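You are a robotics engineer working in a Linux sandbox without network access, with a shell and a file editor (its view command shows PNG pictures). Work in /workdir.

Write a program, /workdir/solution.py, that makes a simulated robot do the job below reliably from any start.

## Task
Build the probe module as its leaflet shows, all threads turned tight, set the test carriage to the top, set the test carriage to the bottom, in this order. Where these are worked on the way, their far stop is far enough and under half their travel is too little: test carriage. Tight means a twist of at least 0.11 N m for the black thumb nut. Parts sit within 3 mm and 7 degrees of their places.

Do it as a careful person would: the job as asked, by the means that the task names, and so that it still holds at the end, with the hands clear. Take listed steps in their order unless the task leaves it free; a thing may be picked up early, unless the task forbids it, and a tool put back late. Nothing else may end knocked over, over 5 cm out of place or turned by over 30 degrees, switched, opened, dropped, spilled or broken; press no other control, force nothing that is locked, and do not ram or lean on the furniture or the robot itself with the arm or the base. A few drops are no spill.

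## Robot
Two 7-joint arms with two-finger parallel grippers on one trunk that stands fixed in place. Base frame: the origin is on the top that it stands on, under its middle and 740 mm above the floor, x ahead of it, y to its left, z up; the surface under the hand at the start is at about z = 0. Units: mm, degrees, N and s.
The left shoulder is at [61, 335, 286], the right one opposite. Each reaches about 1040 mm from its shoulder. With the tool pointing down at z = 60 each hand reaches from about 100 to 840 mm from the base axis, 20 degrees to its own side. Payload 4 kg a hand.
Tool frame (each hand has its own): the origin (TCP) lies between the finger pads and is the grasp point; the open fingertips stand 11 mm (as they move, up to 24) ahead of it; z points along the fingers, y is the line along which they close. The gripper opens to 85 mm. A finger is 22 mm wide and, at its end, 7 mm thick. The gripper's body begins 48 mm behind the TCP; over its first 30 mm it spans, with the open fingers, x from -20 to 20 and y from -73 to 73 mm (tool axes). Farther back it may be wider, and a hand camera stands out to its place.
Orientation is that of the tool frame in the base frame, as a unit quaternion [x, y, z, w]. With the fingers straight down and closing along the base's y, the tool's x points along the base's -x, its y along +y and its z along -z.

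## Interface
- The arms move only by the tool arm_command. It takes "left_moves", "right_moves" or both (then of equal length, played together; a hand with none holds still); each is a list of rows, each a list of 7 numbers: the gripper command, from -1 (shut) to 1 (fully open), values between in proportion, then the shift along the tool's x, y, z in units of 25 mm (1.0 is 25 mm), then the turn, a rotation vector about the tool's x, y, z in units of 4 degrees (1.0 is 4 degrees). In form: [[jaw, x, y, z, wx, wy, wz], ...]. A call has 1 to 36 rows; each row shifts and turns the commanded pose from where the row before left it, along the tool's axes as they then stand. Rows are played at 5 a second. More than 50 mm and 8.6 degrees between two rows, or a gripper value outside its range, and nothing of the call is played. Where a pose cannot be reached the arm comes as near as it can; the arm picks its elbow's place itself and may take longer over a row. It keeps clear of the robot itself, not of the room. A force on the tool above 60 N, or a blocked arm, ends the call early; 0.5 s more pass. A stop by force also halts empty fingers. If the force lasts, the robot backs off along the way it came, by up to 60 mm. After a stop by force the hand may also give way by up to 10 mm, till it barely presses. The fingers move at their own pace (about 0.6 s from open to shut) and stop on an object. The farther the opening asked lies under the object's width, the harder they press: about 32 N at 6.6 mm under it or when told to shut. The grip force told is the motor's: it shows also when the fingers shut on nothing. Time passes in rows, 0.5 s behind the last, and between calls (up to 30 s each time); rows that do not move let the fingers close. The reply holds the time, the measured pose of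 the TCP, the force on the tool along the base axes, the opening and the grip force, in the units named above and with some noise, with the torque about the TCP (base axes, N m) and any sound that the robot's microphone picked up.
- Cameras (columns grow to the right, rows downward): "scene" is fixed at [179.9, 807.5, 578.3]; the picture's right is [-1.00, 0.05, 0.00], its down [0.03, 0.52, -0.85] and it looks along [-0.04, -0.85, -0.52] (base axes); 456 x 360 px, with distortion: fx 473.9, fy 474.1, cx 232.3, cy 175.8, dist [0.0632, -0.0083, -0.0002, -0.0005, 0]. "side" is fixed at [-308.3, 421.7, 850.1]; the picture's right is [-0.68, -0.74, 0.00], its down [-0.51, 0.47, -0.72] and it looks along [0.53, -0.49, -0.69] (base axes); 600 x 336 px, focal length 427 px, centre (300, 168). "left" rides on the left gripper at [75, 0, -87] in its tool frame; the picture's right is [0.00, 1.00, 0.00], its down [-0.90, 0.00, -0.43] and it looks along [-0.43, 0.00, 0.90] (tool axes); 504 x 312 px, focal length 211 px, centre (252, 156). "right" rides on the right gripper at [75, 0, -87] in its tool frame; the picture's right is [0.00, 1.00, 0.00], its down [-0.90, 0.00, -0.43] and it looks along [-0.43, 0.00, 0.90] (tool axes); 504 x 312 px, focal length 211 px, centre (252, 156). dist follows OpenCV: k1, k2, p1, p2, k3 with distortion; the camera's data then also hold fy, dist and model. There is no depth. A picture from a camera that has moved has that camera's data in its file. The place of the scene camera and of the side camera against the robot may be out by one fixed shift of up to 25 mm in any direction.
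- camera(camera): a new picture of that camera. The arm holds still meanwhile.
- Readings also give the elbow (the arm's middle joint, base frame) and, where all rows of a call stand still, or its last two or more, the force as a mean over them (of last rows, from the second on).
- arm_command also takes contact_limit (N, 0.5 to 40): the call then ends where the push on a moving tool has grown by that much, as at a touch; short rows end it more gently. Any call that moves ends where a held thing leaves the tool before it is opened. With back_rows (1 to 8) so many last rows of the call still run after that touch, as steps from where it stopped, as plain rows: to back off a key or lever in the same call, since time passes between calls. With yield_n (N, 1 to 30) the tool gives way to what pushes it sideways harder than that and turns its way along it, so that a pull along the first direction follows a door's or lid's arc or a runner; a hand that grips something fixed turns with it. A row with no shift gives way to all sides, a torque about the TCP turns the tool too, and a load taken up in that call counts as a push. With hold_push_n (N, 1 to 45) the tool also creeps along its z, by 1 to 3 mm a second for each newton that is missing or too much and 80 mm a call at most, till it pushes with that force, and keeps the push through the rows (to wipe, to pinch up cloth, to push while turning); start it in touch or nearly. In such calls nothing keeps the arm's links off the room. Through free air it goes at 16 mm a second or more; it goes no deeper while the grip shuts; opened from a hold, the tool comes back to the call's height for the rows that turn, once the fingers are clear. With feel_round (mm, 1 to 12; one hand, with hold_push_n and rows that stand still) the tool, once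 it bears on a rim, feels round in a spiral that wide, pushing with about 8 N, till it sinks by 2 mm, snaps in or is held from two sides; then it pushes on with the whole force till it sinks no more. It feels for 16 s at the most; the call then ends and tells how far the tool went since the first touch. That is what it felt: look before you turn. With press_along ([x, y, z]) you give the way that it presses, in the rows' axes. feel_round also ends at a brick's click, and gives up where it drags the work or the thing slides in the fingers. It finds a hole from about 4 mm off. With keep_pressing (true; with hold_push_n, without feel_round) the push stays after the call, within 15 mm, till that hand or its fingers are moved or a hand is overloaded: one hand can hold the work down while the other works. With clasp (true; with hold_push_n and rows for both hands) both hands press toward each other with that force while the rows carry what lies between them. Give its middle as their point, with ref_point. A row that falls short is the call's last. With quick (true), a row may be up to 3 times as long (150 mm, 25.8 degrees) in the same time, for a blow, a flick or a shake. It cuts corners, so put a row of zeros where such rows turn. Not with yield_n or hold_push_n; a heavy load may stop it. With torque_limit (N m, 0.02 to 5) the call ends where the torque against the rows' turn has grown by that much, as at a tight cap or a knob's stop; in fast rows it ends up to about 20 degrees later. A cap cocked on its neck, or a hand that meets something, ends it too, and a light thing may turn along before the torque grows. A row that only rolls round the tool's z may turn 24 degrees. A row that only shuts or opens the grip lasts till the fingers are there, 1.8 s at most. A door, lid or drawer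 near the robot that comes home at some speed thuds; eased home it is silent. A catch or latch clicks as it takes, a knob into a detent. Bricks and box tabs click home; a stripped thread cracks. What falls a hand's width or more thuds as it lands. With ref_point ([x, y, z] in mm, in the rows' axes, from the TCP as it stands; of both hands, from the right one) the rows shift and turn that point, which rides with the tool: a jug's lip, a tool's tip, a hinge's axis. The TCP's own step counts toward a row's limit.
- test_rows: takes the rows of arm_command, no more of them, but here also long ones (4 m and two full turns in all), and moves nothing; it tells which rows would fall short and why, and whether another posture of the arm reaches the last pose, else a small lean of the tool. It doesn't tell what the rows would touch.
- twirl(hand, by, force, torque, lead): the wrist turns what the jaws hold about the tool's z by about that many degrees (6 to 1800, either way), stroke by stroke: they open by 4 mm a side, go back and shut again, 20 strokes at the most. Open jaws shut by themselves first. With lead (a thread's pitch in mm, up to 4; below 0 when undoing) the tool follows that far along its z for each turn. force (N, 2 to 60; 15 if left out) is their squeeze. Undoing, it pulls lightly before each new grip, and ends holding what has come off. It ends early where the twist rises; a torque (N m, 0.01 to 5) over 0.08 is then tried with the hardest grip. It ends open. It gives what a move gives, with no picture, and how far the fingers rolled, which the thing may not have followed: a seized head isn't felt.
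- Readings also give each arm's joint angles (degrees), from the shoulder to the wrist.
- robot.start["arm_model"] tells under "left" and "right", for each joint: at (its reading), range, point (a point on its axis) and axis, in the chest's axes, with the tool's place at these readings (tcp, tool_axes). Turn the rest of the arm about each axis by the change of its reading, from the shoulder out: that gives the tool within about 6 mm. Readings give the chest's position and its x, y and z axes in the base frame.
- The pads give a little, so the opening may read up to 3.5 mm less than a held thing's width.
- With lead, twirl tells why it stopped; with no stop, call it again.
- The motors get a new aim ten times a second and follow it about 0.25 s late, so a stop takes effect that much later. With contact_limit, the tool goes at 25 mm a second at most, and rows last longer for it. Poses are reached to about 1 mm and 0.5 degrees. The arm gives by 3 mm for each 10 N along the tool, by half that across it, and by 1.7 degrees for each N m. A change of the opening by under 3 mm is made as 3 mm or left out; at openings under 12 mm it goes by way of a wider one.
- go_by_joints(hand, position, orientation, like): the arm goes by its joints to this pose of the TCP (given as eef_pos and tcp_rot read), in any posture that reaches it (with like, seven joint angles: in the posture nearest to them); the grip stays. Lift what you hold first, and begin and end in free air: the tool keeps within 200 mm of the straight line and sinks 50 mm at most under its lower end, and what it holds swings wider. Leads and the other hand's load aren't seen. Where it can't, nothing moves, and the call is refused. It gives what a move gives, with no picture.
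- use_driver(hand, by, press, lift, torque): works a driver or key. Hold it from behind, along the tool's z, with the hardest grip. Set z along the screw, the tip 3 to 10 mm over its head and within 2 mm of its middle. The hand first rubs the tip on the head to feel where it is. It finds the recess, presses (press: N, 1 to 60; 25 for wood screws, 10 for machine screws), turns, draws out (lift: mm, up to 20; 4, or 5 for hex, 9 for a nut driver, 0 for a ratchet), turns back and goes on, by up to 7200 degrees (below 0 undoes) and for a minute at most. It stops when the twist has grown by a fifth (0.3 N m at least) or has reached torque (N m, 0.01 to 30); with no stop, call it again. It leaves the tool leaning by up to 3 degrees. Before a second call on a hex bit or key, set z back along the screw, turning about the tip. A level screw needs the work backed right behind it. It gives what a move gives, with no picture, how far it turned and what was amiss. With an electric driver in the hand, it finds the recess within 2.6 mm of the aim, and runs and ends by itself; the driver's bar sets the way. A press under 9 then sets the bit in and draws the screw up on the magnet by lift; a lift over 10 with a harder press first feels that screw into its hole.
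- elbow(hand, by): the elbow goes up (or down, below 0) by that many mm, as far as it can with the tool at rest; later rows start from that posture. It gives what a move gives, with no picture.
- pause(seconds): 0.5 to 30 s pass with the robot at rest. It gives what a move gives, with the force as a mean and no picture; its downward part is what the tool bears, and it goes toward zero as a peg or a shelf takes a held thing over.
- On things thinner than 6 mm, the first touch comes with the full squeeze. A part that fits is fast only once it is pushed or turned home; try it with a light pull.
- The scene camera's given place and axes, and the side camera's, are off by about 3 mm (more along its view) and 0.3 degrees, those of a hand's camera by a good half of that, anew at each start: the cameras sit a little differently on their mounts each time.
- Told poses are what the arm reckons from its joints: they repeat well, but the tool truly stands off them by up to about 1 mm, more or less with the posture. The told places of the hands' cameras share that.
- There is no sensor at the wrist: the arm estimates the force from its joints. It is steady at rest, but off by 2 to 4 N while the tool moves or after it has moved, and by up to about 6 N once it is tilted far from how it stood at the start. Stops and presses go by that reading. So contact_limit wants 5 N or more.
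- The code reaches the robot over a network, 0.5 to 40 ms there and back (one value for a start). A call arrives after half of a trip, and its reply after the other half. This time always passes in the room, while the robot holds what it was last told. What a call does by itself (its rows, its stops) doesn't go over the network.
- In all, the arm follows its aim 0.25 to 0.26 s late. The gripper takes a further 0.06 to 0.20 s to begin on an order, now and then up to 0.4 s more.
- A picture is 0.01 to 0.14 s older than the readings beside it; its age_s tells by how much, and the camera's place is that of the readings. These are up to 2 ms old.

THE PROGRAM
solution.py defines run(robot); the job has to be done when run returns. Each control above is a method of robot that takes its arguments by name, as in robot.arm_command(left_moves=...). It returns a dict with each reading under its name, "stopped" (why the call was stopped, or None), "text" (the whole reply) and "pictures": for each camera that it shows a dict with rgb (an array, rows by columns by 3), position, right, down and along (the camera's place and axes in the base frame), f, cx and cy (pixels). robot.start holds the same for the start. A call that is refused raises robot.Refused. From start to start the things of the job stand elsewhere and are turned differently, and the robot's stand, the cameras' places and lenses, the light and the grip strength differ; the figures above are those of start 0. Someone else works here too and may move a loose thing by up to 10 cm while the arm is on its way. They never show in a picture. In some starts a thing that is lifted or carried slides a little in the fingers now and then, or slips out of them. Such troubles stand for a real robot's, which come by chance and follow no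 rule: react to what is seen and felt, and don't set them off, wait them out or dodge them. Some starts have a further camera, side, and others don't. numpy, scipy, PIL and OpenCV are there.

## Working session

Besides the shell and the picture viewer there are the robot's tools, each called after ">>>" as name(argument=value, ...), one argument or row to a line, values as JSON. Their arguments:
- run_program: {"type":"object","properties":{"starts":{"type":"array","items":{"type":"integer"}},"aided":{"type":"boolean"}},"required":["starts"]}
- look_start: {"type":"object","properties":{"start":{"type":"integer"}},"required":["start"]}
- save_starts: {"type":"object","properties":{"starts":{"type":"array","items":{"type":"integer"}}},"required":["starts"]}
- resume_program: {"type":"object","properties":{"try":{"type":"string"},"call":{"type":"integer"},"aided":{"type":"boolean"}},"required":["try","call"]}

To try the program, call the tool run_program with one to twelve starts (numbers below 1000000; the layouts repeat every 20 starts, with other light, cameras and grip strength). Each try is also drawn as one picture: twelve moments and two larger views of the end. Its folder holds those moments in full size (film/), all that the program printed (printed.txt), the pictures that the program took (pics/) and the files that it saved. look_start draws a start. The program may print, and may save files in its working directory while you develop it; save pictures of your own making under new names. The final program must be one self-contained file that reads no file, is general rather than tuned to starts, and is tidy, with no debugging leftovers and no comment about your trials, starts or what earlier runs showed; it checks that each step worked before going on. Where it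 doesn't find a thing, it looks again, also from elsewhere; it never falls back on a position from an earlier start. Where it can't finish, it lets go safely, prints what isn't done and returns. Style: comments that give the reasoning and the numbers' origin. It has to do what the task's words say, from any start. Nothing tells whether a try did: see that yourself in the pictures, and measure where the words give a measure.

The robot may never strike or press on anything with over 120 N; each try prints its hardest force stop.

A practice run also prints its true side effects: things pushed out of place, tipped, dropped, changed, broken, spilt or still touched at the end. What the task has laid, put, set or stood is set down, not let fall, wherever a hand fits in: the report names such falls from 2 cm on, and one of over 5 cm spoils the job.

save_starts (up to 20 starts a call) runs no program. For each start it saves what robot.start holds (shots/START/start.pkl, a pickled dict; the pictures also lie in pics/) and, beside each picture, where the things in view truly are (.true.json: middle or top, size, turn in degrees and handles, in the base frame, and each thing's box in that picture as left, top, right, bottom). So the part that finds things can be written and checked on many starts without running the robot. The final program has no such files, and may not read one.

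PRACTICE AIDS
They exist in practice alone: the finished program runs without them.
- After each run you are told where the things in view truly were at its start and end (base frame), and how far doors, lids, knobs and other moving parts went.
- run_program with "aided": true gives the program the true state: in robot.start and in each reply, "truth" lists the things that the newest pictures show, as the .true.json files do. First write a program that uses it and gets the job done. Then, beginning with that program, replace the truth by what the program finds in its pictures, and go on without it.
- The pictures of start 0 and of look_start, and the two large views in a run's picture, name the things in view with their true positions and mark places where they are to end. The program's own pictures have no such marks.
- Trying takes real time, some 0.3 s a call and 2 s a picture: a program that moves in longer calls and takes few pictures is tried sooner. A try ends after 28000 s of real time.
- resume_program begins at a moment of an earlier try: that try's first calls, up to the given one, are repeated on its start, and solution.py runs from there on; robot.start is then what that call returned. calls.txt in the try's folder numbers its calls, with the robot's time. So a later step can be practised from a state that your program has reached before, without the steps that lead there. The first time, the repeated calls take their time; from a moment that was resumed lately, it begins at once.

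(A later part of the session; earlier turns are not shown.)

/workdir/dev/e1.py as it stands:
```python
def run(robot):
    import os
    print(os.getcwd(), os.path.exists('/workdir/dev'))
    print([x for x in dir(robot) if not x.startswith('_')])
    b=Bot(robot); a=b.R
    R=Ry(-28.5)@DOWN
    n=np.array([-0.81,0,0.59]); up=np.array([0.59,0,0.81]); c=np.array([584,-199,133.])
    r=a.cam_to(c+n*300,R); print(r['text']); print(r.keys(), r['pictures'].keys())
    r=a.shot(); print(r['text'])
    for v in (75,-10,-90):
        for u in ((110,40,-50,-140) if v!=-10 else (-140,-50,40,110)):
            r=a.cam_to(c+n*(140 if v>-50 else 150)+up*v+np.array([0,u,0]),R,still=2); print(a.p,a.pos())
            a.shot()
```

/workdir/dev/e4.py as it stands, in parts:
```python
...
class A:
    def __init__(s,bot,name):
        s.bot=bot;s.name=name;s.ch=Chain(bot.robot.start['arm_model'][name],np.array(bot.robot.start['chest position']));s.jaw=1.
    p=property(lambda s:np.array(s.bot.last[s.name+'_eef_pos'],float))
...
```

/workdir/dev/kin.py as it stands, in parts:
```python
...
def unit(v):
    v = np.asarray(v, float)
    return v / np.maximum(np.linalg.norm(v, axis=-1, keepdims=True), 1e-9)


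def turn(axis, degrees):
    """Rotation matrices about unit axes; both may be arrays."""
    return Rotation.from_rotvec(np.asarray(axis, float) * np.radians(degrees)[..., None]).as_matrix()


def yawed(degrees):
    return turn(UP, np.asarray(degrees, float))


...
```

View /workdir/tmp/a.png

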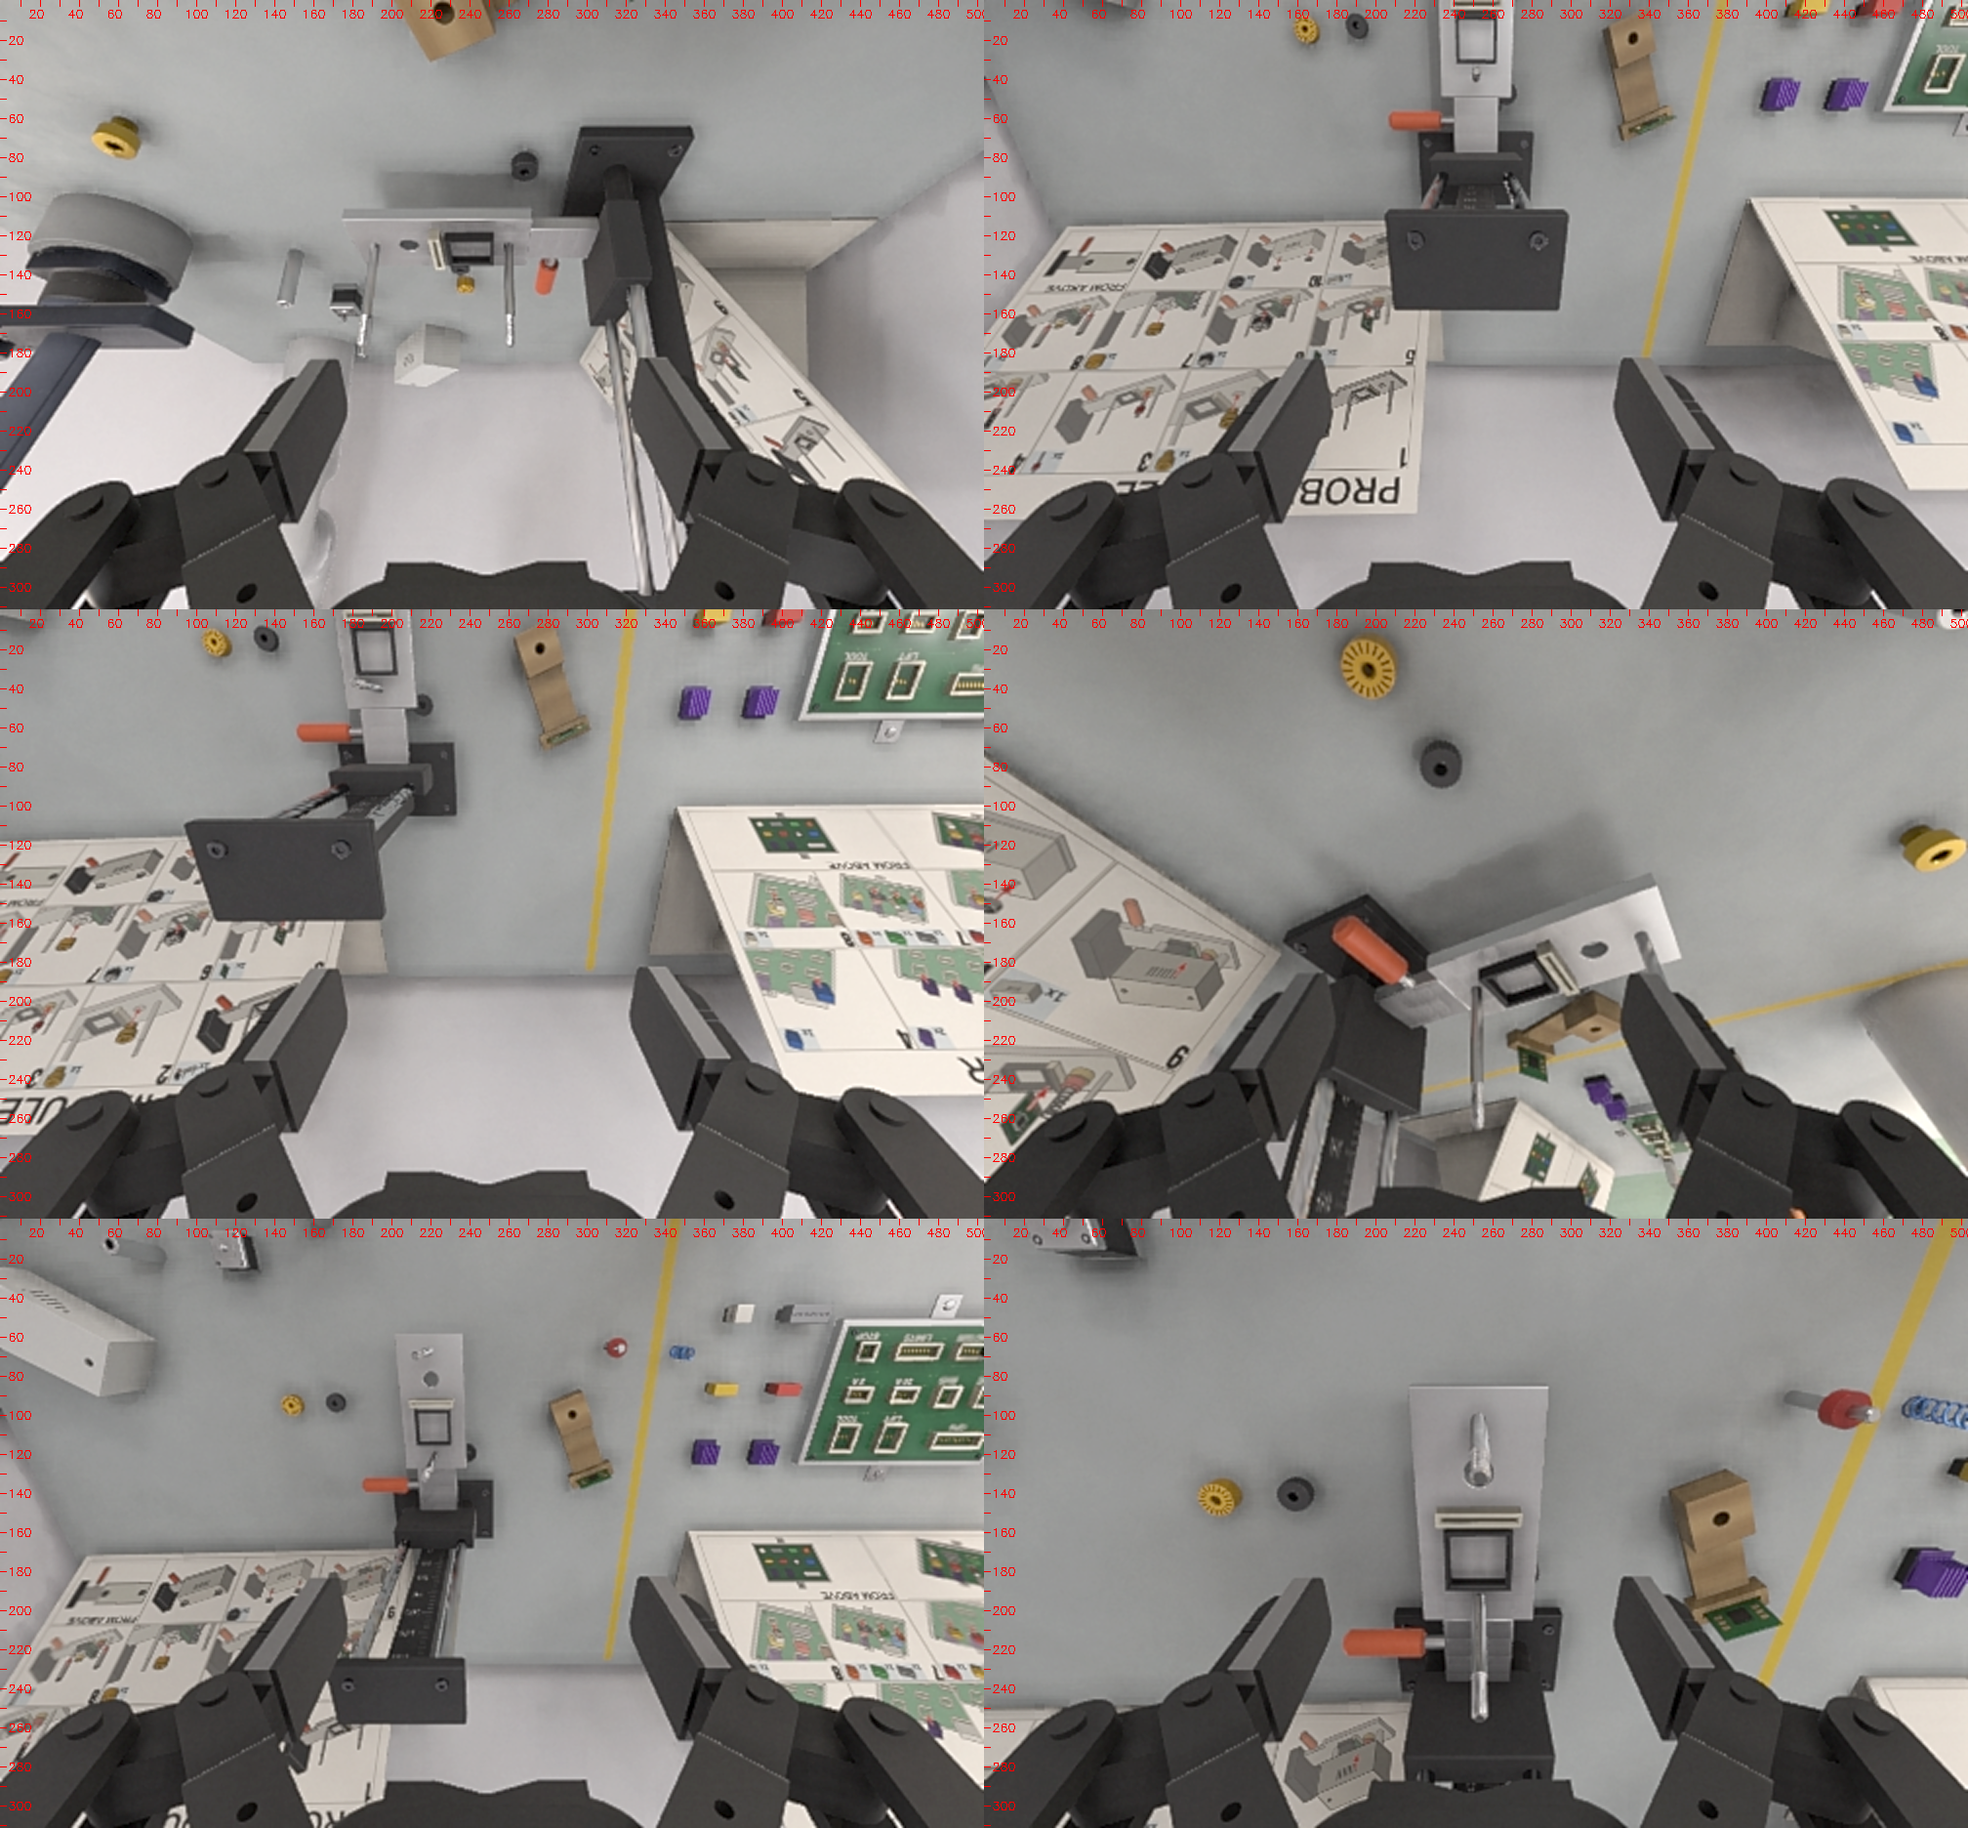

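```bash
cd /workdir; cat > dev/shape.py <<'E'


# ----------------------------------------------------------------------------- shapes

Solid = namedtuple("Solid", "centre half round bore paint axes")


def box(x0, x1, y0, y1, z0, z1, paint=None, well=None):
    """A block; `well` is half the size (x, y) of an opening in its top."""
    low, high = np.array([x0, y0, z0], float), np.array([x1, y1, z1], float)
    return Solid((low + high) / 2, np.abs(high - low) / 2, False, well, paint, np.eye(3))


def rod(radius, z0, z1, paint=None, at=(0.0, 0.0), bore=None, axes=np.eye(3)):
    """A cylinder along the z of `axes`; `bore` is the radius of a hole through it."""
    centre = axes @ np.array([at[0], at[1], (z0 + z1) / 2])
    return Solid(centre, np.array([radius, radius, abs(z1 - z0) / 2]), True, bore, paint, axes)


class Shape:
    """A rigid thing made of blocks and cylinders, in a frame of its own."""

    def __init__(self, solids, spacing=2.0):
        self.solids, self.spacing = solids, spacing
        self.centre = np.array([s.centre for s in solids])
        self.half = np.array([s.half for s in solids])
        self.axes = np.array([s.axes for s in solids])
        self.round = np.array([s.round for s in solids])
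        self.radius = np.max(np.linalg.norm(self.centre, axis=1) + np.linalg.norm(self.half, axis=1))

    def _steps(self, length):
        count = max(2, int(length / self.spacing + 0.37))
        return (np.arange(count) + 0.5) / count

    def _ring(self, radius, z):
        a = 2 * np.pi * self._steps(max(2 * np.pi * radius, 10 * self.spacing))
        c, s = np.cos(a), np.sin(a)
        return np.stack([radius * c, radius * s, z + 0 * a], 1), np.stack([-s, c, 0 * a], 1)

    def _line(self, a, b):
        a, b = np.array(a, float), np.array(b, float)
        points = a + self._steps(np.linalg.norm(b - a))[:, None] * (b - a)
        return points, np.tile(unit(b - a), (len(points), 1))

    @cached_property
    def creases(self):
        """Points along every sharp edge, the edge's direction there and the solid it is on."""
        points, ways, owners = [], [], []
        for index, s in enumerate(self.solids):
            x, y, z = s.half
            if s.round:
                pieces = [self._ring(r, h) for r in (x, s.bore) if r for h in (-z, z)]
            else:
                loops = [(x, y, -z), (x, y, z)] + ([(*s.bore, z)] if s.bore else [])
                around = [(1, 1), (-1, 1), (-1, -1), (1, -1)]
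                pieces = [self._line((i * x, j * y, -z), (i * x, j * y, z)) for i, j in around]
                pieces += [self._line((i * a, j * b, h), (k * a, m * b, h))
                           for a, b, h in loops for (i, j), (k, m) in zip(around, around[1:] + around[:1])]
            for p, w in pieces:
                points.append(p @ s.axes.T + s.centre)
                ways.append(w @ s.axes.T)
                owners.append(np.full(len(p), index))
        return np.vstack(points), np.vstack(ways), np.concatenate(owners)

    def outline(self, eye):
        """The creases, and the lines along which the cylinders turn away from an eye."""
        points, ways, owners = ([a] for a in self.creases)
        for index in np.flatnonzero(self.round):
            s = self.solids[index]
            e = (eye - s.centre) @ s.axes
            grazing = np.arccos(min(1.0, s.half[0] / max(np.hypot(e[0], e[1]), 1e-6)))
            for a in np.arctan2(e[1], e[0]) + np.array([grazing, -grazing]):
                x, y = s.half[0] * np.cos(a), s.half[0] * np.sin(a)
                p, w = self._line((x, y, -s.half[2]), (x, y, s.half[2]))
                points.append(p @ s.axes.T + s.centre)
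                ways.append(w @ s.axes.T)
                owners.append(np.full(len(p), index))
        return np.vstack(points), np.vstack(ways), np.concatenate(owners)

    def hit(self, eye, points, grow=-0.1):
        """How far (0 at the eye, 1 at the point) each sight line runs till it meets each solid; inf for a miss."""
        o = np.einsum("mi,mij->mj", eye - self.centre, self.axes)
        d = np.einsum("ni,mij->nmj", points - eye, self.axes) + 1e-9
        half = np.maximum(self.half + grow, 1e-3)
        a, b = (-half - o) / d, (half - o) / d
        enter, leave = np.minimum(a, b), np.maximum(a, b)
        if self.round.any():
            r = self.round
            dd = (d[:, r, :2] ** 2).sum(-1)
            od = (d[:, r, :2] * o[r, :2]).sum(-1)
            square = od ** 2 - dd * ((o[r, :2] ** 2).sum(-1) - half[r, 0] ** 2)
            root = np.sqrt(np.maximum(square, 0))
            enter[:, r, :2] = np.where(square > 0, (-od - root) / dd, np.inf)[..., None]
            leave[:, r, :2] = ((-od + root) / dd)[..., None]
        enter, leave = enter.max(-1), leave.min(-1)
        return np.where((enter < leave) & (leave > 0), enter, np.inf)

    def distance(self, points):
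        """From each point to the nearest solid; below zero inside one."""
        nearest = np.full(points.shape[:-1], np.inf)
        for s in self.solids:
            local = np.abs((points - s.centre) @ s.axes)
            if s.round:
                over = np.stack([np.hypot(local[..., 0], local[..., 1]) - s.half[0], local[..., 2] - s.half[2]], -1)
            else:
                over = local - s.half
            outside = np.sqrt((np.maximum(over, 0) ** 2).sum(-1))
            nearest = np.minimum(nearest, outside + np.minimum(over.max(-1), 0))
        return nearest


class Pose:
    """A frame within another: its axes as the columns of R, and its origin p."""

    def __init__(self, p=(0.0, 0.0, 0.0), R=np.eye(3)):
        self.p, self.R = np.array(p, float), np.array(R, float)

    def __matmul__(self, other):
        if isinstance(other, Pose):
            return Pose(self.R @ other.p + self.p, self.R @ other.R)
        return np.asarray(other, float) @ self.R.T + self.p

    @property
    def inverse(self):
        return Pose(-self.p @ self.R, self.R.T)

    @property
    def yaw(self):
        return float(np.degrees(np.arctan2(self.R[1, 0], self.R[0, 0])))

    def shifted(self, by):
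        return Pose(self.p + by, self.R)

    def nudged(self, step):
        """Shifted by step[:3] mm and turned about its origin by step[3:] degrees, both in the outer axes."""
        return Pose(self.p + step[:3], Rotation.from_rotvec(step[3:], degrees=True).as_matrix() @ self.R)
E
cat > tmp/cal.py <<'E'
import sys,json,glob,pickle; sys.path.insert(0,'/workdir/dev')
from collections import namedtuple
from functools import cached_property
exec(open('/workdir/dev/kin.py').read()); exec(open('/workdir/dev/shape.py').read())
np.set_printoptions(precision=2,suppress=True,linewidth=170)
_a=np.radians(25.5)
MOUNT=Pose([75,0,-87.3],np.array([[0,1,0],[-np.cos(_a),0,-np.sin(_a)],[-np.sin(_a),0,np.cos(_a)]]).T)
class V:
    def __init__(s,f):
        c=json.load(open(f[:-4]+'.json')); s.name=f; s.arm='left' if 'left' in f else 'right'
        s.bgr=cv2.imread(f); s.f=c['f']; s.c=np.array([c['cx']-.5,c['cy']-.5])
        s.told=Pose(c['position'],Rotation.from_matrix(np.array([c['right'],c['down'],c['along']]).T).as_matrix())
        s.tool=s.told@MOUNT.inverse
    @cached_property
    def g(s):
        im=cv2.GaussianBlur(s.bgr.astype(np.float32),(0,0),0.6)
        return cv2.Scharr(im,-1,1,0)/32,cv2.Scharr(im,-1,0,1)/32
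    def px(s,q): return q[...,:2]/q[...,2:]*s.f+s.c
def edges(v,uv,n,reach):
    t=np.arange(-reach-.5,reach+.6,.25); m=(uv[:,None]+t[None,:,None]*n[:,None]).astype(np.float32)
    gx,gy=[cv2.remap(g,m[...,0],m[...,1],cv2.INTER_CUBIC) for g in v.g]
    a=np.linalg.norm(gx*n[:,0,None,None]+gy*n[:,1,None,None],axis=2)
    b=np.linalg.norm(gx*n[:,1,None,None]-gy*n[:,0,None,None],axis=2)
    pk=np.zeros_like(a,bool); pk[:,2:-2]=(a[:,2:-2]>=a[:,1:-3])&(a[:,2:-2]>a[:,3:-1])&(a[:,2:-2]>2*b[:,2:-2])
    sc=pk*np.sqrt(a)*np.exp(-(t/reach)**2); k=sc.argmax(1).clip(2,len(t)-3); i=np.arange(len(k))
    y0,y1,y2=a[i,k-2],a[i,k],a[i,k+2]
    off=t[k]+.5*np.clip(.5*(y0-y2)/np.minimum(y0-2*y1+y2,-1e-6),-1,1)
    return off,(sc.max(1)>0)*y1**2/(y1**2+8**2)
def HAND(w=85,m=2):
    tip=11+np.sqrt(57.5**2-(w/2-5.7)**2)-44; s=[box(-20,20,-40,40,-100,-47)]
    for k in(1,-1): s+=[box(-11-m,11+m,k*(w/2-m),k*(w/2+9+m),tip-38,tip+m),box(-21,21,k*(w/2-2),k*75,-80,tip-35),box(-21,21,k*10,k*(w/2),-80,tip-50)]
    return Shape(s)
def bundle(P0,sig,jobs,reaches,verbose=True):
    """jobs: list of (view, fn(params)->(shape, pose of shape in camera), occl(points in cam)->bool)"""
    keys=list(P0); x0=np.array([P0[k] for k in keys],float); x=x0.copy(); sg=np.array([sig(k) for k in keys])
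    for reach in reaches:
        H=np.diag(1/sg**2); g=(x0-x)/sg**2; tot=0;ws=0;dbg=[]
        for v,fn,occ in jobs:
            used=set()
            class D(dict):
                def __getitem__(s,k): used.add(k); return dict.__getitem__(s,k)
            def pts(xx):
                sh,T=fn(D(zip(keys,xx))); p,w,o=sh.outline(T.inverse.p); return sh,T,p,w
            sh,T,p,w=pts(x); q=T@p; uv=v.px(q); tg=v.px(T@(p+.1*w))-uv
            ok=(sh.hit(T.inverse.p,p).min(1)>1)&(q[:,2]>10)&(uv>4).all(1)&(uv<[499,307]).all(1)&(np.linalg.norm(tg,axis=1)>.1*.25*v.f/q[:,2])
            if occ: ok&=~occ(q,p)
            if ok.sum()<5: continue
            n=unit(tg[ok])[:,::-1]*[1,-1]; off,wt=edges(v,uv[ok],n,reach)
            wt=wt/(1+(off/(reach*.3))**2)**2/0.3**2/4
            J=np.zeros((ok.sum(),len(x)))
            for k in list(used):
                j=keys.index(k); xx=x.copy(); xx[j]+=1e-4; _,T2,p2,_=pts(xx)
                if len(p2)==len(p): J[:,j]=((v.px(T2@p2)-uv)[ok]*n).sum(1)/1e-4
            H+=J.T@(J*wt[:,None]); g+=J.T@(wt*off); tot+=(wt*off**2).sum(); ws+=wt.sum(); dbg.append((v,uv[ok],n,off,wt))
        x+=np.linalg.solve(H,g)
        if verbose: print('reach',reach,'rms',round(np.sqrt(tot/ws),3),'w',round(ws))
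    sd=np.sqrt(np.diag(np.linalg.inv(H)))
    return dict(zip(keys,x)),dict(zip(keys,sd)),dbg
def draw(dbg,ix,out,size=700,cols=3):
    ims=[]
    for i in ix:
        v,uv,n,off,wt=dbg[i]; c=(uv.min(0)+uv.max(0))/2; h=(uv.max(0)-uv.min(0)).max()/2+8; s=size/2/h
        M=np.array([[s,0,size/2-s*c[0]],[0,s,size/2-s*c[1]]]); im=cv2.warpAffine((255*(v.bgr/255.)**.7).astype(np.uint8),M,(size,size),flags=cv2.INTER_CUBIC)
        for a,w in zip(uv,wt): cv2.circle(im,tuple(((a-c)*s+size/2).round().astype(int)),1,(0,200,0) if w>1 else (0,0,255),-1)
        ims.append(im)
    while len(ims)%cols: ims.append(0*ims[0])
    cv2.imwrite(out,np.vstack([np.hstack(ims[i:i+cols]) for i in range(0,len(ims),cols)]))
def camfix(P,tag): return Pose().nudged(np.array([P[f'{tag}c{i}'] for i in range(6)]))
E
cat > tmp/t4.py <<'E'
from cal import *
def fingers(P):
    s=[]
    for k in (1,-1): s.append(box(-P['hw'],P['hw'],k*P['yi'],k*P['yo'],P['zb'],P['zt']))
    s.append(box(-P['px'],P['px'],-P['py'],P['py'],-60,P['pz']))
    return Shape(s,2.5)
P=dict(hw=11,yi=42.6,yo=49.5,zb=-26.5,zt=11,px=19.5,py=18.5,pz=-48.5)
jobs=[]
for s in range(6):
  for arm in('left','right'):
    v=V(f'../shots/{s}/pics/000_{arm}.png'); tag=f'{s}{arm}'
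    for i in range(6): P[f'{tag}c{i}']=0
    jobs.append((v,lambda P,tag=tag:(fingers(P),(MOUNT@camfix(P,tag)).inverse),None))
sig=lambda k:(2 if k[-1] in'012' else .17) if k[-2]=='c' else 2
R,sd,dbg=bundle(P,sig,jobs,[1e-3+1])
draw(dbg,[0,1,3,5],'a.png',950,2)
E
cd tmp; python3 t4.py; python3 -c "
from cal import *
for f in sorted(glob.glob('../shots/*/pics/000_left.png'))[:20]:
    d=pickle.load(open(f.split('pics')[0]+'start.pkl','rb')); v=V(f); print((v.tool.p-d['left_eef_pos']).round(1),end='')
"
```

```text
reach 1.001 rms 0.223 w 458
[-0.   0.2  0.1][-0.3 -0.5  0.1][-0.  -0.3  0.1][-0.1 -0.3  0.2][-0.2 -0.1 -0.1][ 0.1 -0.2  0. ][-0.5  0.1  0.1][-0.3  0.  -0. ][-0.5  0.2  0.3][-0.2 -0.4  0.1][-0.1 -0.   0.2][ 0.2  0.1 -0. ][-0.4 -0.2 -0.3][-0.5  0.4 -0.1][-0.4  0.3  0.2][-0.2 -0.4 -0.3][ 0.  -0.3  0. ][-0.1 -0.5  0.1][-0.3  0.4 -0.1][-0.3  0.4 -0.1]
```

View /workdir/tmp/a.png

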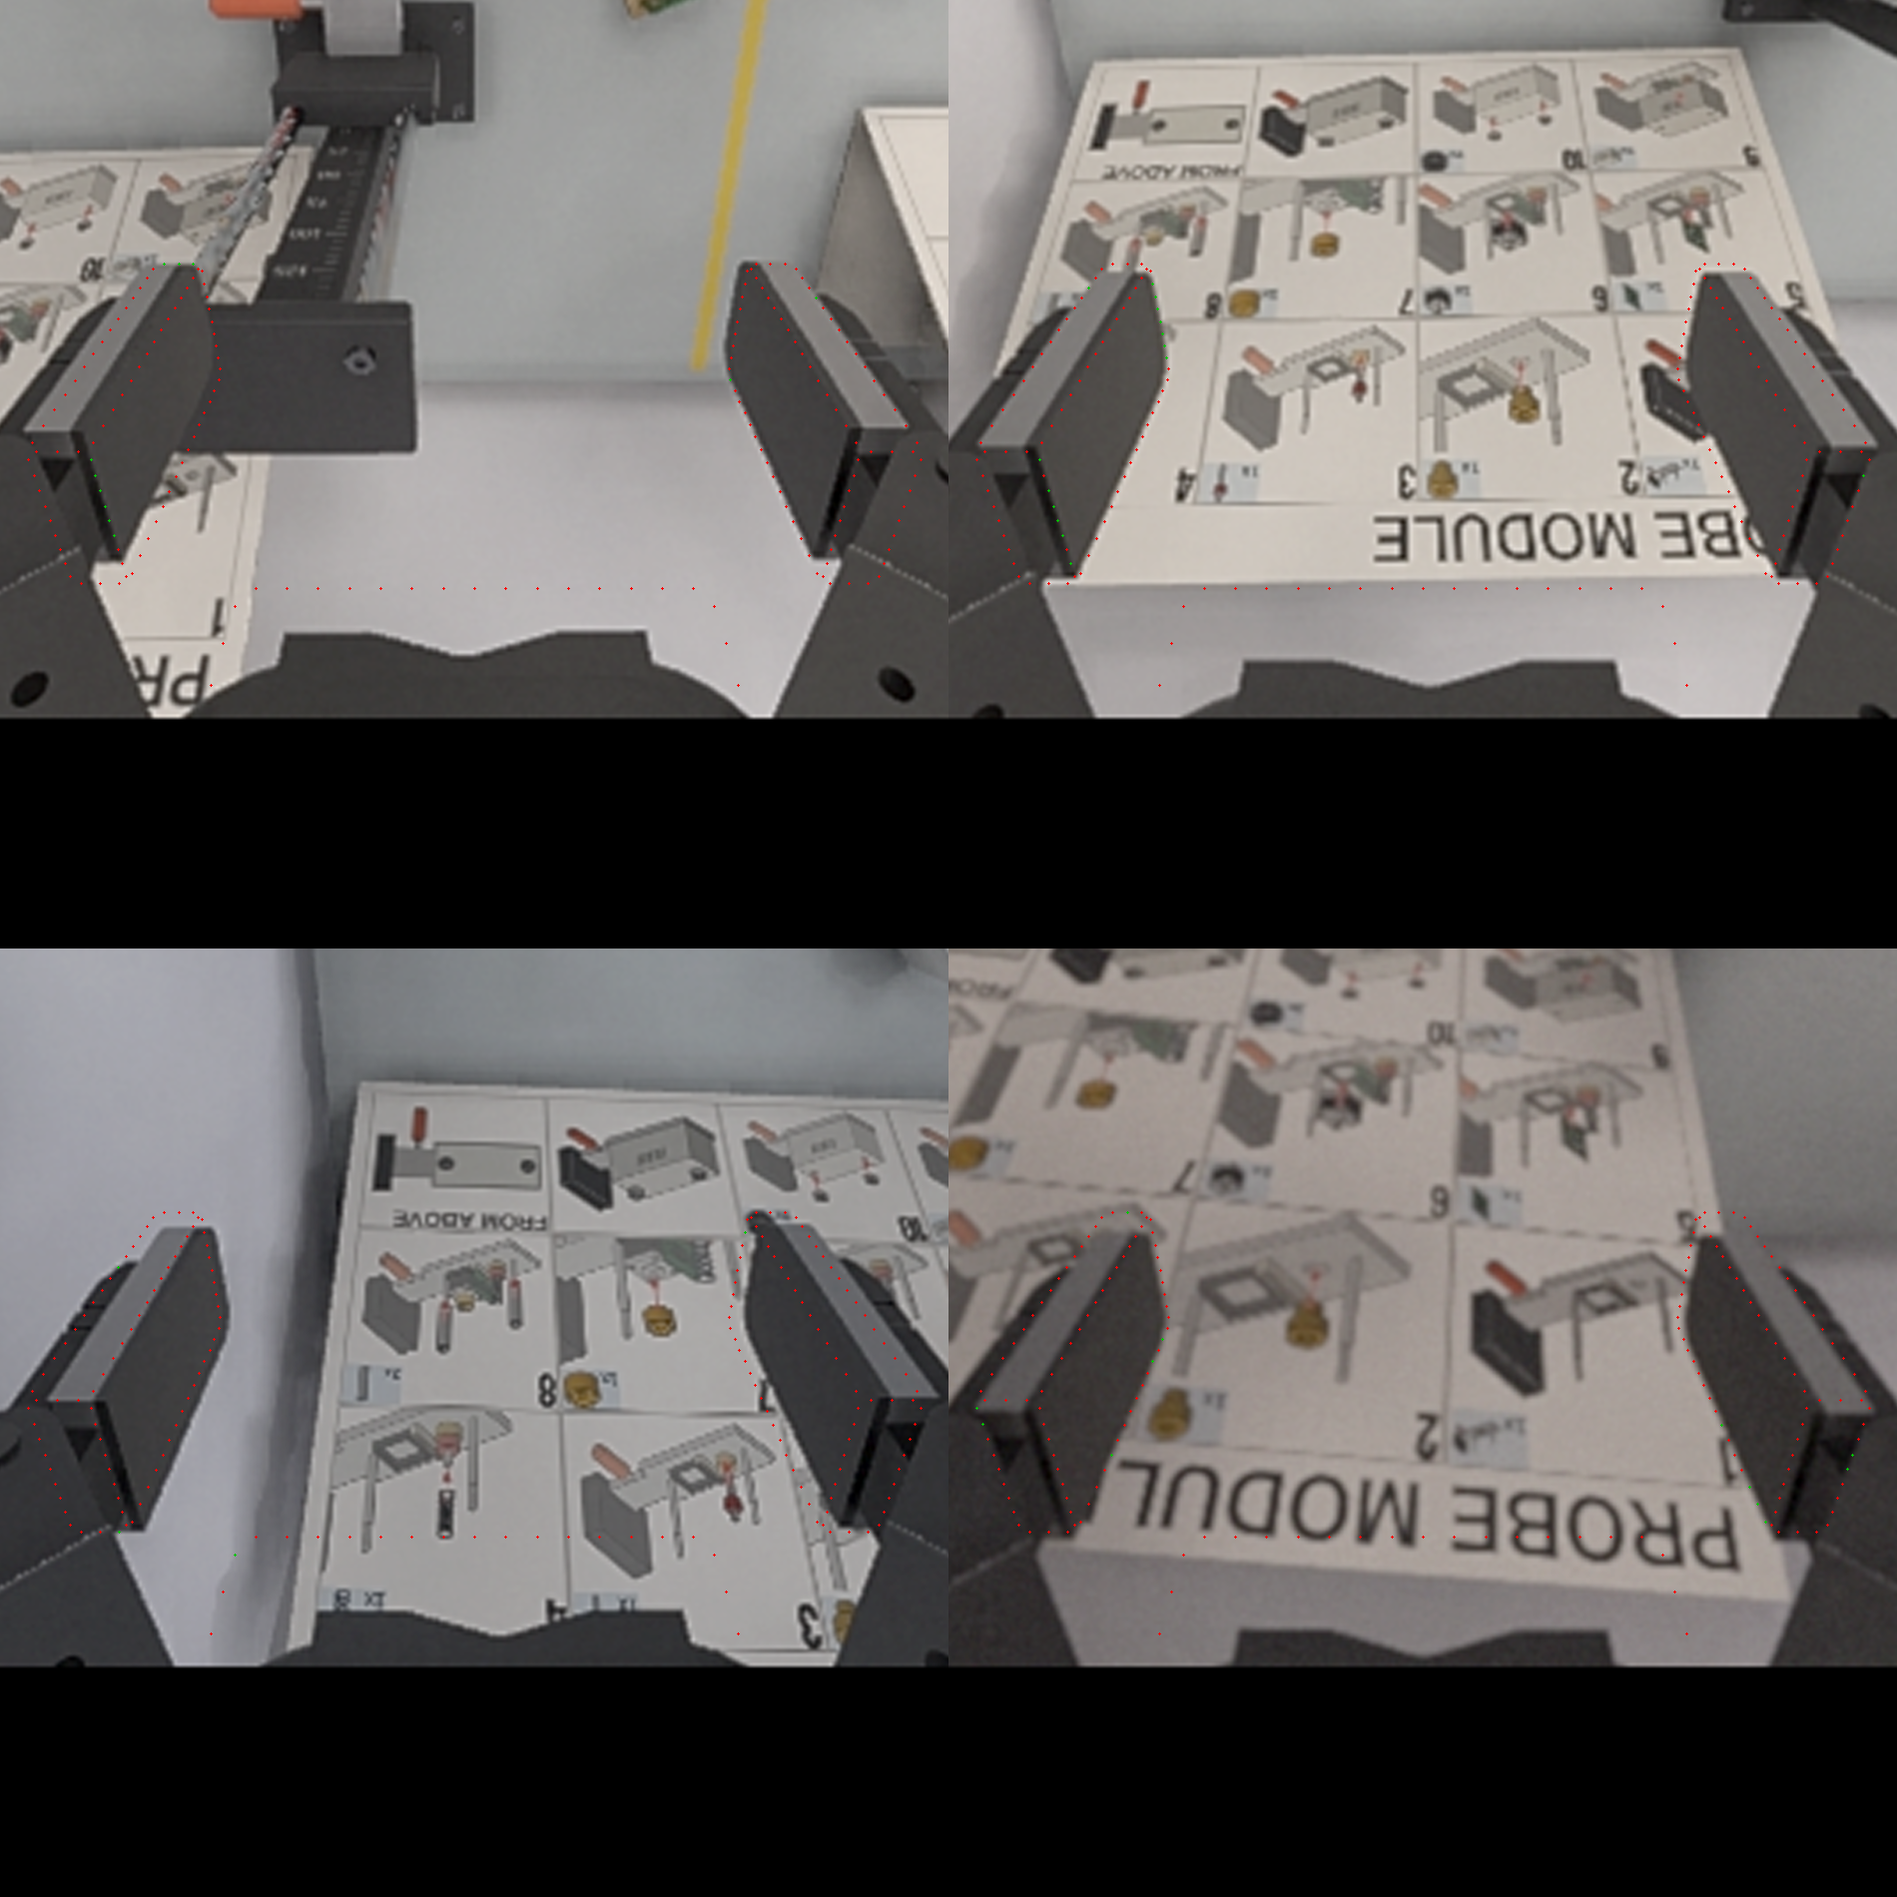

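>>> save_starts(
  starts=[20,21,22,23,24,25,26,27,28,29,30,31,32,33,34,35,36,37,38,39],
)

```text
shots/20: start.pkl, pics/000_scene.true.json, pics/000_right.true.json, pics/000_left.true.json, pics/000_side.true.json
shots/21: start.pkl, pics/000_scene.true.json, pics/000_right.true.json, pics/000_left.true.json, pics/000_side.true.json
shots/22: start.pkl, pics/000_scene.true.json, pics/000_right.true.json, pics/000_left.true.json, pics/000_side.true.json
shots/23: start.pkl, pics/000_scene.true.json, pics/000_right.true.json, pics/000_left.true.json, pics/000_side.true.json
shots/24: start.pkl, pics/000_scene.true.json, pics/000_right.true.json, pics/000_left.true.json, pics/000_side.true.json
shots/25: start.pkl, pics/000_scene.true.json, pics/000_right.true.json, pics/000_left.true.json, pics/000_side.true.json
shots/26: start.pkl, pics/000_scene.true.json, pics/000_right.true.json, pics/000_left.true.json, pics/000_side.true.json
shots/27: start.pkl, pics/000_scene.true.json, pics/000_right.true.json, pics/000_left.true.json, pics/000_side.true.json
shots/28: start.pkl, pics/000_scene.true.json, pics/000_right.true.json, pics/000_left.true.json, pics/000_side.true.json
shots/29: start.pkl, pics/000_scene.true.json, pics/000_right.true.json, pics/000_left.true.json, pics/000_side.true.json
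shots/30: start.pkl, pics/000_scene.true.json, pics/000_right.true.json, pics/000_left.true.json, pics/000_side.true.json
shots/31: start.pkl, pics/000_scene.true.json, pics/000_right.true.json, pics/000_left.true.json, pics/000_side.true.json
shots/32: start.pkl, pics/000_scene.true.json, pics/000_right.true.json, pics/000_left.true.json, pics/000_side.true.json
shots/33: start.pkl, pics/000_scene.true.json, pics/000_right.true.json, pics/000_left.true.json, pics/000_side.true.json
shots/34: start.pkl, pics/000_scene.true.json, pics/000_right.true.json, pics/000_left.true.json, pics/000_side.true.json
shots/35: start.pkl, pics/000_scene.true.json, pics/000_right.true.json, pics/000_left.true.json, pics/000_side.true.json
shots/36: start.pkl, pics/000_scene.true.json, pics/000_right.true.json, pics/000_left.true.json, pics/000_side.true.json
shots/37: start.pkl, pics/000_scene.true.json, pics/000_right.true.json, pics/000_left.true.json, pics/000_side.true.json
shots/38: start.pkl, pics/000_scene.true.json, pics/000_right.true.json, pics/000_left.true.json, pics/000_side.true.json
shots/39: start.pkl, pics/000_scene.true.json, pics/000_right.true.json, pics/000_left.true.json, pics/000_side.true.json
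```

```bash
cd /workdir/tmp; python3 - <<'E'
import json,glob
for s in (0,20,1,21,17,37):
    th={}
    for f in sorted(glob.glob(f'../shots/{s}/pics/*.true.json')):
        for t in json.load(open(f))['things']: th[(t['name'],tuple(t['centre']))]=t
    print(s,'; '.join(f"{k[0].split()[-1]} {[int(x) for x in k[1]]}" for k,t in sorted(th.items()))[:230])
E
cat > t5.py <<'E'
from cal import *
def stand(P):
    z=P['top']; L=P['pl']
    s=[box(-L,L,-P['pw'],P['pw'],P['under'],z),
       box(P['s0'],P['s1'],-P['sw'],P['sw'],z,P['sz']),
       box(P['m']-P['mo'],P['m']+P['mo'],-P['mo'],P['mo'],z,P['mz'],well=(P['mi'],P['mi'])),
       rod(P['r'],z,P['stz'],at=(-P['d'],0)),rod(P['r'],z,P['stz'],at=(P['d'],0)),
       rod(P['hr'],z-.01,z+.01,at=(P['hx'],0)),
       box(L,P['b0'],-P['aw'],P['aw'],P['az0'],P['az1']),
       box(P['b0'],P['b1'],-P['bw'],P['bw'],P['bz0'],P['bz1']),
       rod(P['gr'],P['g0'],P['g1'],at=(P['gx'],P['gz']),axes=turn([1,0,0],90.)),
       box(P['f0'],P['f1'],-P['fw'],P['fw'],0,P['fz']),
       box(P['t0'],P['t1'],-P['tw'],P['tw'],P['tz0'],P['tz1']),
       box(P['c0'],P['c1'],-P['cw'],P['cw'],P['fz'],P['tz0']),
       rod(P['rr'],P['fz'],P['tz0'],at=(P['rx'],P['ry'])),rod(P['rr'],P['fz'],P['tz0'],at=(P['rx'],-P['ry']))]
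    return Shape(s,3)
P=dict(X=293,Y=53,yaw=0,top=56,pl=63,pw=30,under=48,s0=-6,s1=2,sw=20,sz=66,m=21,mo=17,mi=14.5,mz=64,r=3,stz=131,d=50,hr=6.3,hx=-24,
  b0=113,b1=135,aw=19,az0=46,az1=56,bw=37,bz0=36,bz1=105,gr=8,g0=33,g1=78,gx=86,gz=51,f0=97,f1=172,fw=50,fz=10,t0=112,t1=162,tw=40,tz0=270,tz1=278,c0=140,c1=158,cw=20,rr=4,rx=124,ry=27)
if __name__=='__main__':
  from geo import tri,cam
  p='../runs/006_start0/pics/'; c={n:cam(p+n+'_left') for n in('048','055','059','005','015')}
  o=np.array([293,53,0])
  print('top',tri([(c['055'],206,107),(c['059'],95,109),(c['005'],170,225)])[0]-o,tri([(c['055'],295,158),(c['059'],197,159),(c['005'],238,258)])[0]-o)
  print('foot',tri([(c['055'],281,67),(c['059'],233,68),(c['005'],252,134),(c['015'],295,200)])[0]-o,tri([(c['059'],233,104),(c['005'],252,163),(c['015'],292,241),(c['048'],355,69)])[0]-o)
  print('block',tri([(c['055'],276,83),(c['059'],220,85),(c['005'],244,158),(c['015'],291,275)])[0]-o, tri([(c['048'],334,144),(c['005'],243,168)])[0]-o)
E
python3 t5.py
```

```text
0 nut [300, -56, 7]; nut [355, 86, 7]; spring [250, 306, 17]; bush [92, 116, 10]; board [382, 229, 20]; leaflet [584, -199, 133]; driver [355, 355, 13]; plunger [244, 233, 28]; motor [163, -124, 21]; tube [135, -43, 29]; tube [163, 
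20 nut [300, -56, 7]; nut [355, 86, 7]; spring [250, 306, 17]; bush [92, 116, 10]; board [382, 229, 20]; leaflet [584, -199, 133]; driver [355, 355, 13]; plunger [244, 233, 28]; motor [163, -124, 21]; tube [135, -43, 29]; tube [163, 
1 nut [164, 25, 7]; nut [256, -200, 7]; spring [281, -69, 17]; bush [239, 24, 10]; board [440, 289, 20]; leaflet [622, -206, 133]; plunger [418, 224, 8]; motor [133, -237, 21]; tube [96, -11, 29]; tube [385, -290, 29]; carriage [415
21 nut [164, 25, 7]; nut [256, -200, 7]; spring [281, -69, 17]; bush [239, 24, 10]; board [440, 289, 20]; leaflet [622, -206, 133]; plunger [418, 224, 8]; motor [133, -237, 21]; tube [96, -11, 29]; tube [385, -290, 29]; carriage [415
17 nut [297, -203, 7]; nut [297, -124, 7]; spring [365, -58, 17]; bush [418, -64, 10]; board [281, 207, 20]; leaflet [631, -183, 133]; plunger [241, 217, 34]; motor [219, 89, 21]; tube [289, -295, 29]; tube [358, -96, 29]; carriage [
37 nut [297, -203, 7]; nut [297, -124, 7]; spring [365, -58, 17]; bush [418, -64, 10]; board [281, 207, 20]; driver [405, 355, 13]; plunger [241, 217, 34]; motor [219, 89, 21]; tube [289, -295, 29]; tube [358, -96, 29]; carriage [415
top [114.4 -40.1 278. ] [163.6  43.  281.6]
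foot [95.2 60.3  3.4] [168.9  60.4   7. ]
block [115.4  42.8  97.5] [132.5  42.1 103.5]
```

```bash
cd /workdir/tmp; cat > t6.py <<'E'
from t5 import *
P.update(tw=42,t0=114,t1=164,tz0=272,tz1=280,f0=97,f1=169,fw=58,fz=8,b0=115,b1=133,bw=42,bz1=100)
hand=HAND(); jobs=[]
for arm in('left','right'):
    for i in range(6): P[f'{arm}c{i}']=0
fs=[f for f in sorted(glob.glob('../runs/006_start0/pics/*.png')) if '000_' not in f and '098' not in f]
def mk(v,j):
    def fn(P):
        tool=v.tool.shifted([P[f'v{j}_0'],P[f'v{j}_1'],P[f'v{j}_2']])
        return stand(P),(tool@MOUNT@camfix(P,v.arm)).inverse@Pose([P['X'],P['Y'],0],yawed(P['yaw']))
    return fn
for j,f in enumerate(fs):
    v=V(f)
    for i in range(3): P[f'v{j}_{i}']=0
    jobs.append((v,mk(v,j),lambda q,p:(hand.hit(MOUNT.p,MOUNT@q).min(1)<1)|(q[:,1]/q[:,2]>.58)))
sig=lambda k:.3 if k[0]=='v' else ((2 if k[-1] in'012' else .17) if k[:-1] in('leftc','rightc') else 3)
R,sd,dbg=bundle(P,sig,jobs,[5,5,4,3,3,2,2,1.5,1.5,1.5])
print({k:round(float(v),2) for k,v in R.items() if k[0]!='v'})
print(np.array([[R[f'v{j}_{i}'] for i in range(3)] for j in range(len(fs))]).T)
pickle.dump(R,open('stand.pkl','wb'))
draw(dbg,[2,5,10,12,14,25],'a.png',660,3)
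E
time python3 t6.py
```

```text
reach 5 rms 0.934 w 19866
reach 5 rms 0.806 w 24619
reach 4 rms 0.603 w 26482
reach 3 rms 0.447 w 26250
reach 3 rms 0.421 w 28752
reach 2 rms 0.3 w 25437
reach 2 rms 0.287 w 26658
reach 1.5 rms 0.225 w 24044
reach 1.5 rms 0.219 w 24721
reach 1.5 rms 0.215 w 25290
{'X': 294.92, 'Y': 54.99, 'yaw': -0.08, 'top': 53.27, 'pl': 64.14, 'pw': 30.94, 'under': 52.32, 's0': -4.72, 's1': 1.02, 'sw': 21.15, 'sz': 62.4, 'm': 20.6, 'mo': 17.28, 'mi': 14.72, 'mz': 62.03, 'r': 3.06, 'stz': 130.21, 'd': 49.17, 'hr': 7.14, 'hx': -24.39, 'b0': 112.25, 'b1': 133.69, 'aw': 20.3, 'az0': 52.87, 'az1': 52.89, 'bw': 39.48, 'bz0': 44.34, 'bz1': 102.21, 'gr': 7.68, 'g0': 33.77, 'g1': 77.65, 'gx': 84.06, 'gz': 49.71, 'f0': 95.33, 'f1': 169.92, 'fw': 59.69, 'fz': 9.14, 't0': 112.52, 't1': 163.82, 'tw': 41.9, 'tz0': 276.81, 'tz1': 281.1, 'c0': 139.94, 'c1': 155.85, 'cw': 18.68, 'rr': 3.88, 'rx': 124.44, 'ry': 26.44, 'leftc0': 0.68, 'leftc1': 1.07, 'leftc2': 0.47, 'leftc3': -0.17, 'leftc4': 0.08, 'leftc5': 0.16, 'rightc0': -0.12, 'rightc1': -1.28, 'rightc2': 1.89, 'rightc3': -0.26, 'rightc4': -0.01, 'rightc5': -0.17}
[[-0.3   0.08  0.27  0.16 -0.11 -0.34  1.07  0.24  0.2   0.07 -0.17  0.03  0.19 -0.08  0.   -0.14 -0.23 -0.13 -0.33 -0.22 -0.47  0.75  0.63 -0.18 -0.36 -0.68]
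 [ 0.    0.16  0.12  0.01  0.38  0.19  0.52  0.25 -0.08 -0.4   0.98  0.07  0.65 -0.13  0.18 -0.12 -0.03 -0.17 -0.46 -0.44 -0.87 -1.52  0.7  -0.49  0.23  0.24]
 [ 0.09  0.18 -0.13 -0.03 -0.14 -0.18  0.    0.2  -0.02 -0.1  -0.29 -0.14  0.17 -0.08 -0.11 -0.04  0.21  0.02  0.52  0.15  0.25  0.02 -0.81 -0.05 -0.08 -0.12]]
real	1m12.789s
user	1m37.832s
sys	0m0.310s
```

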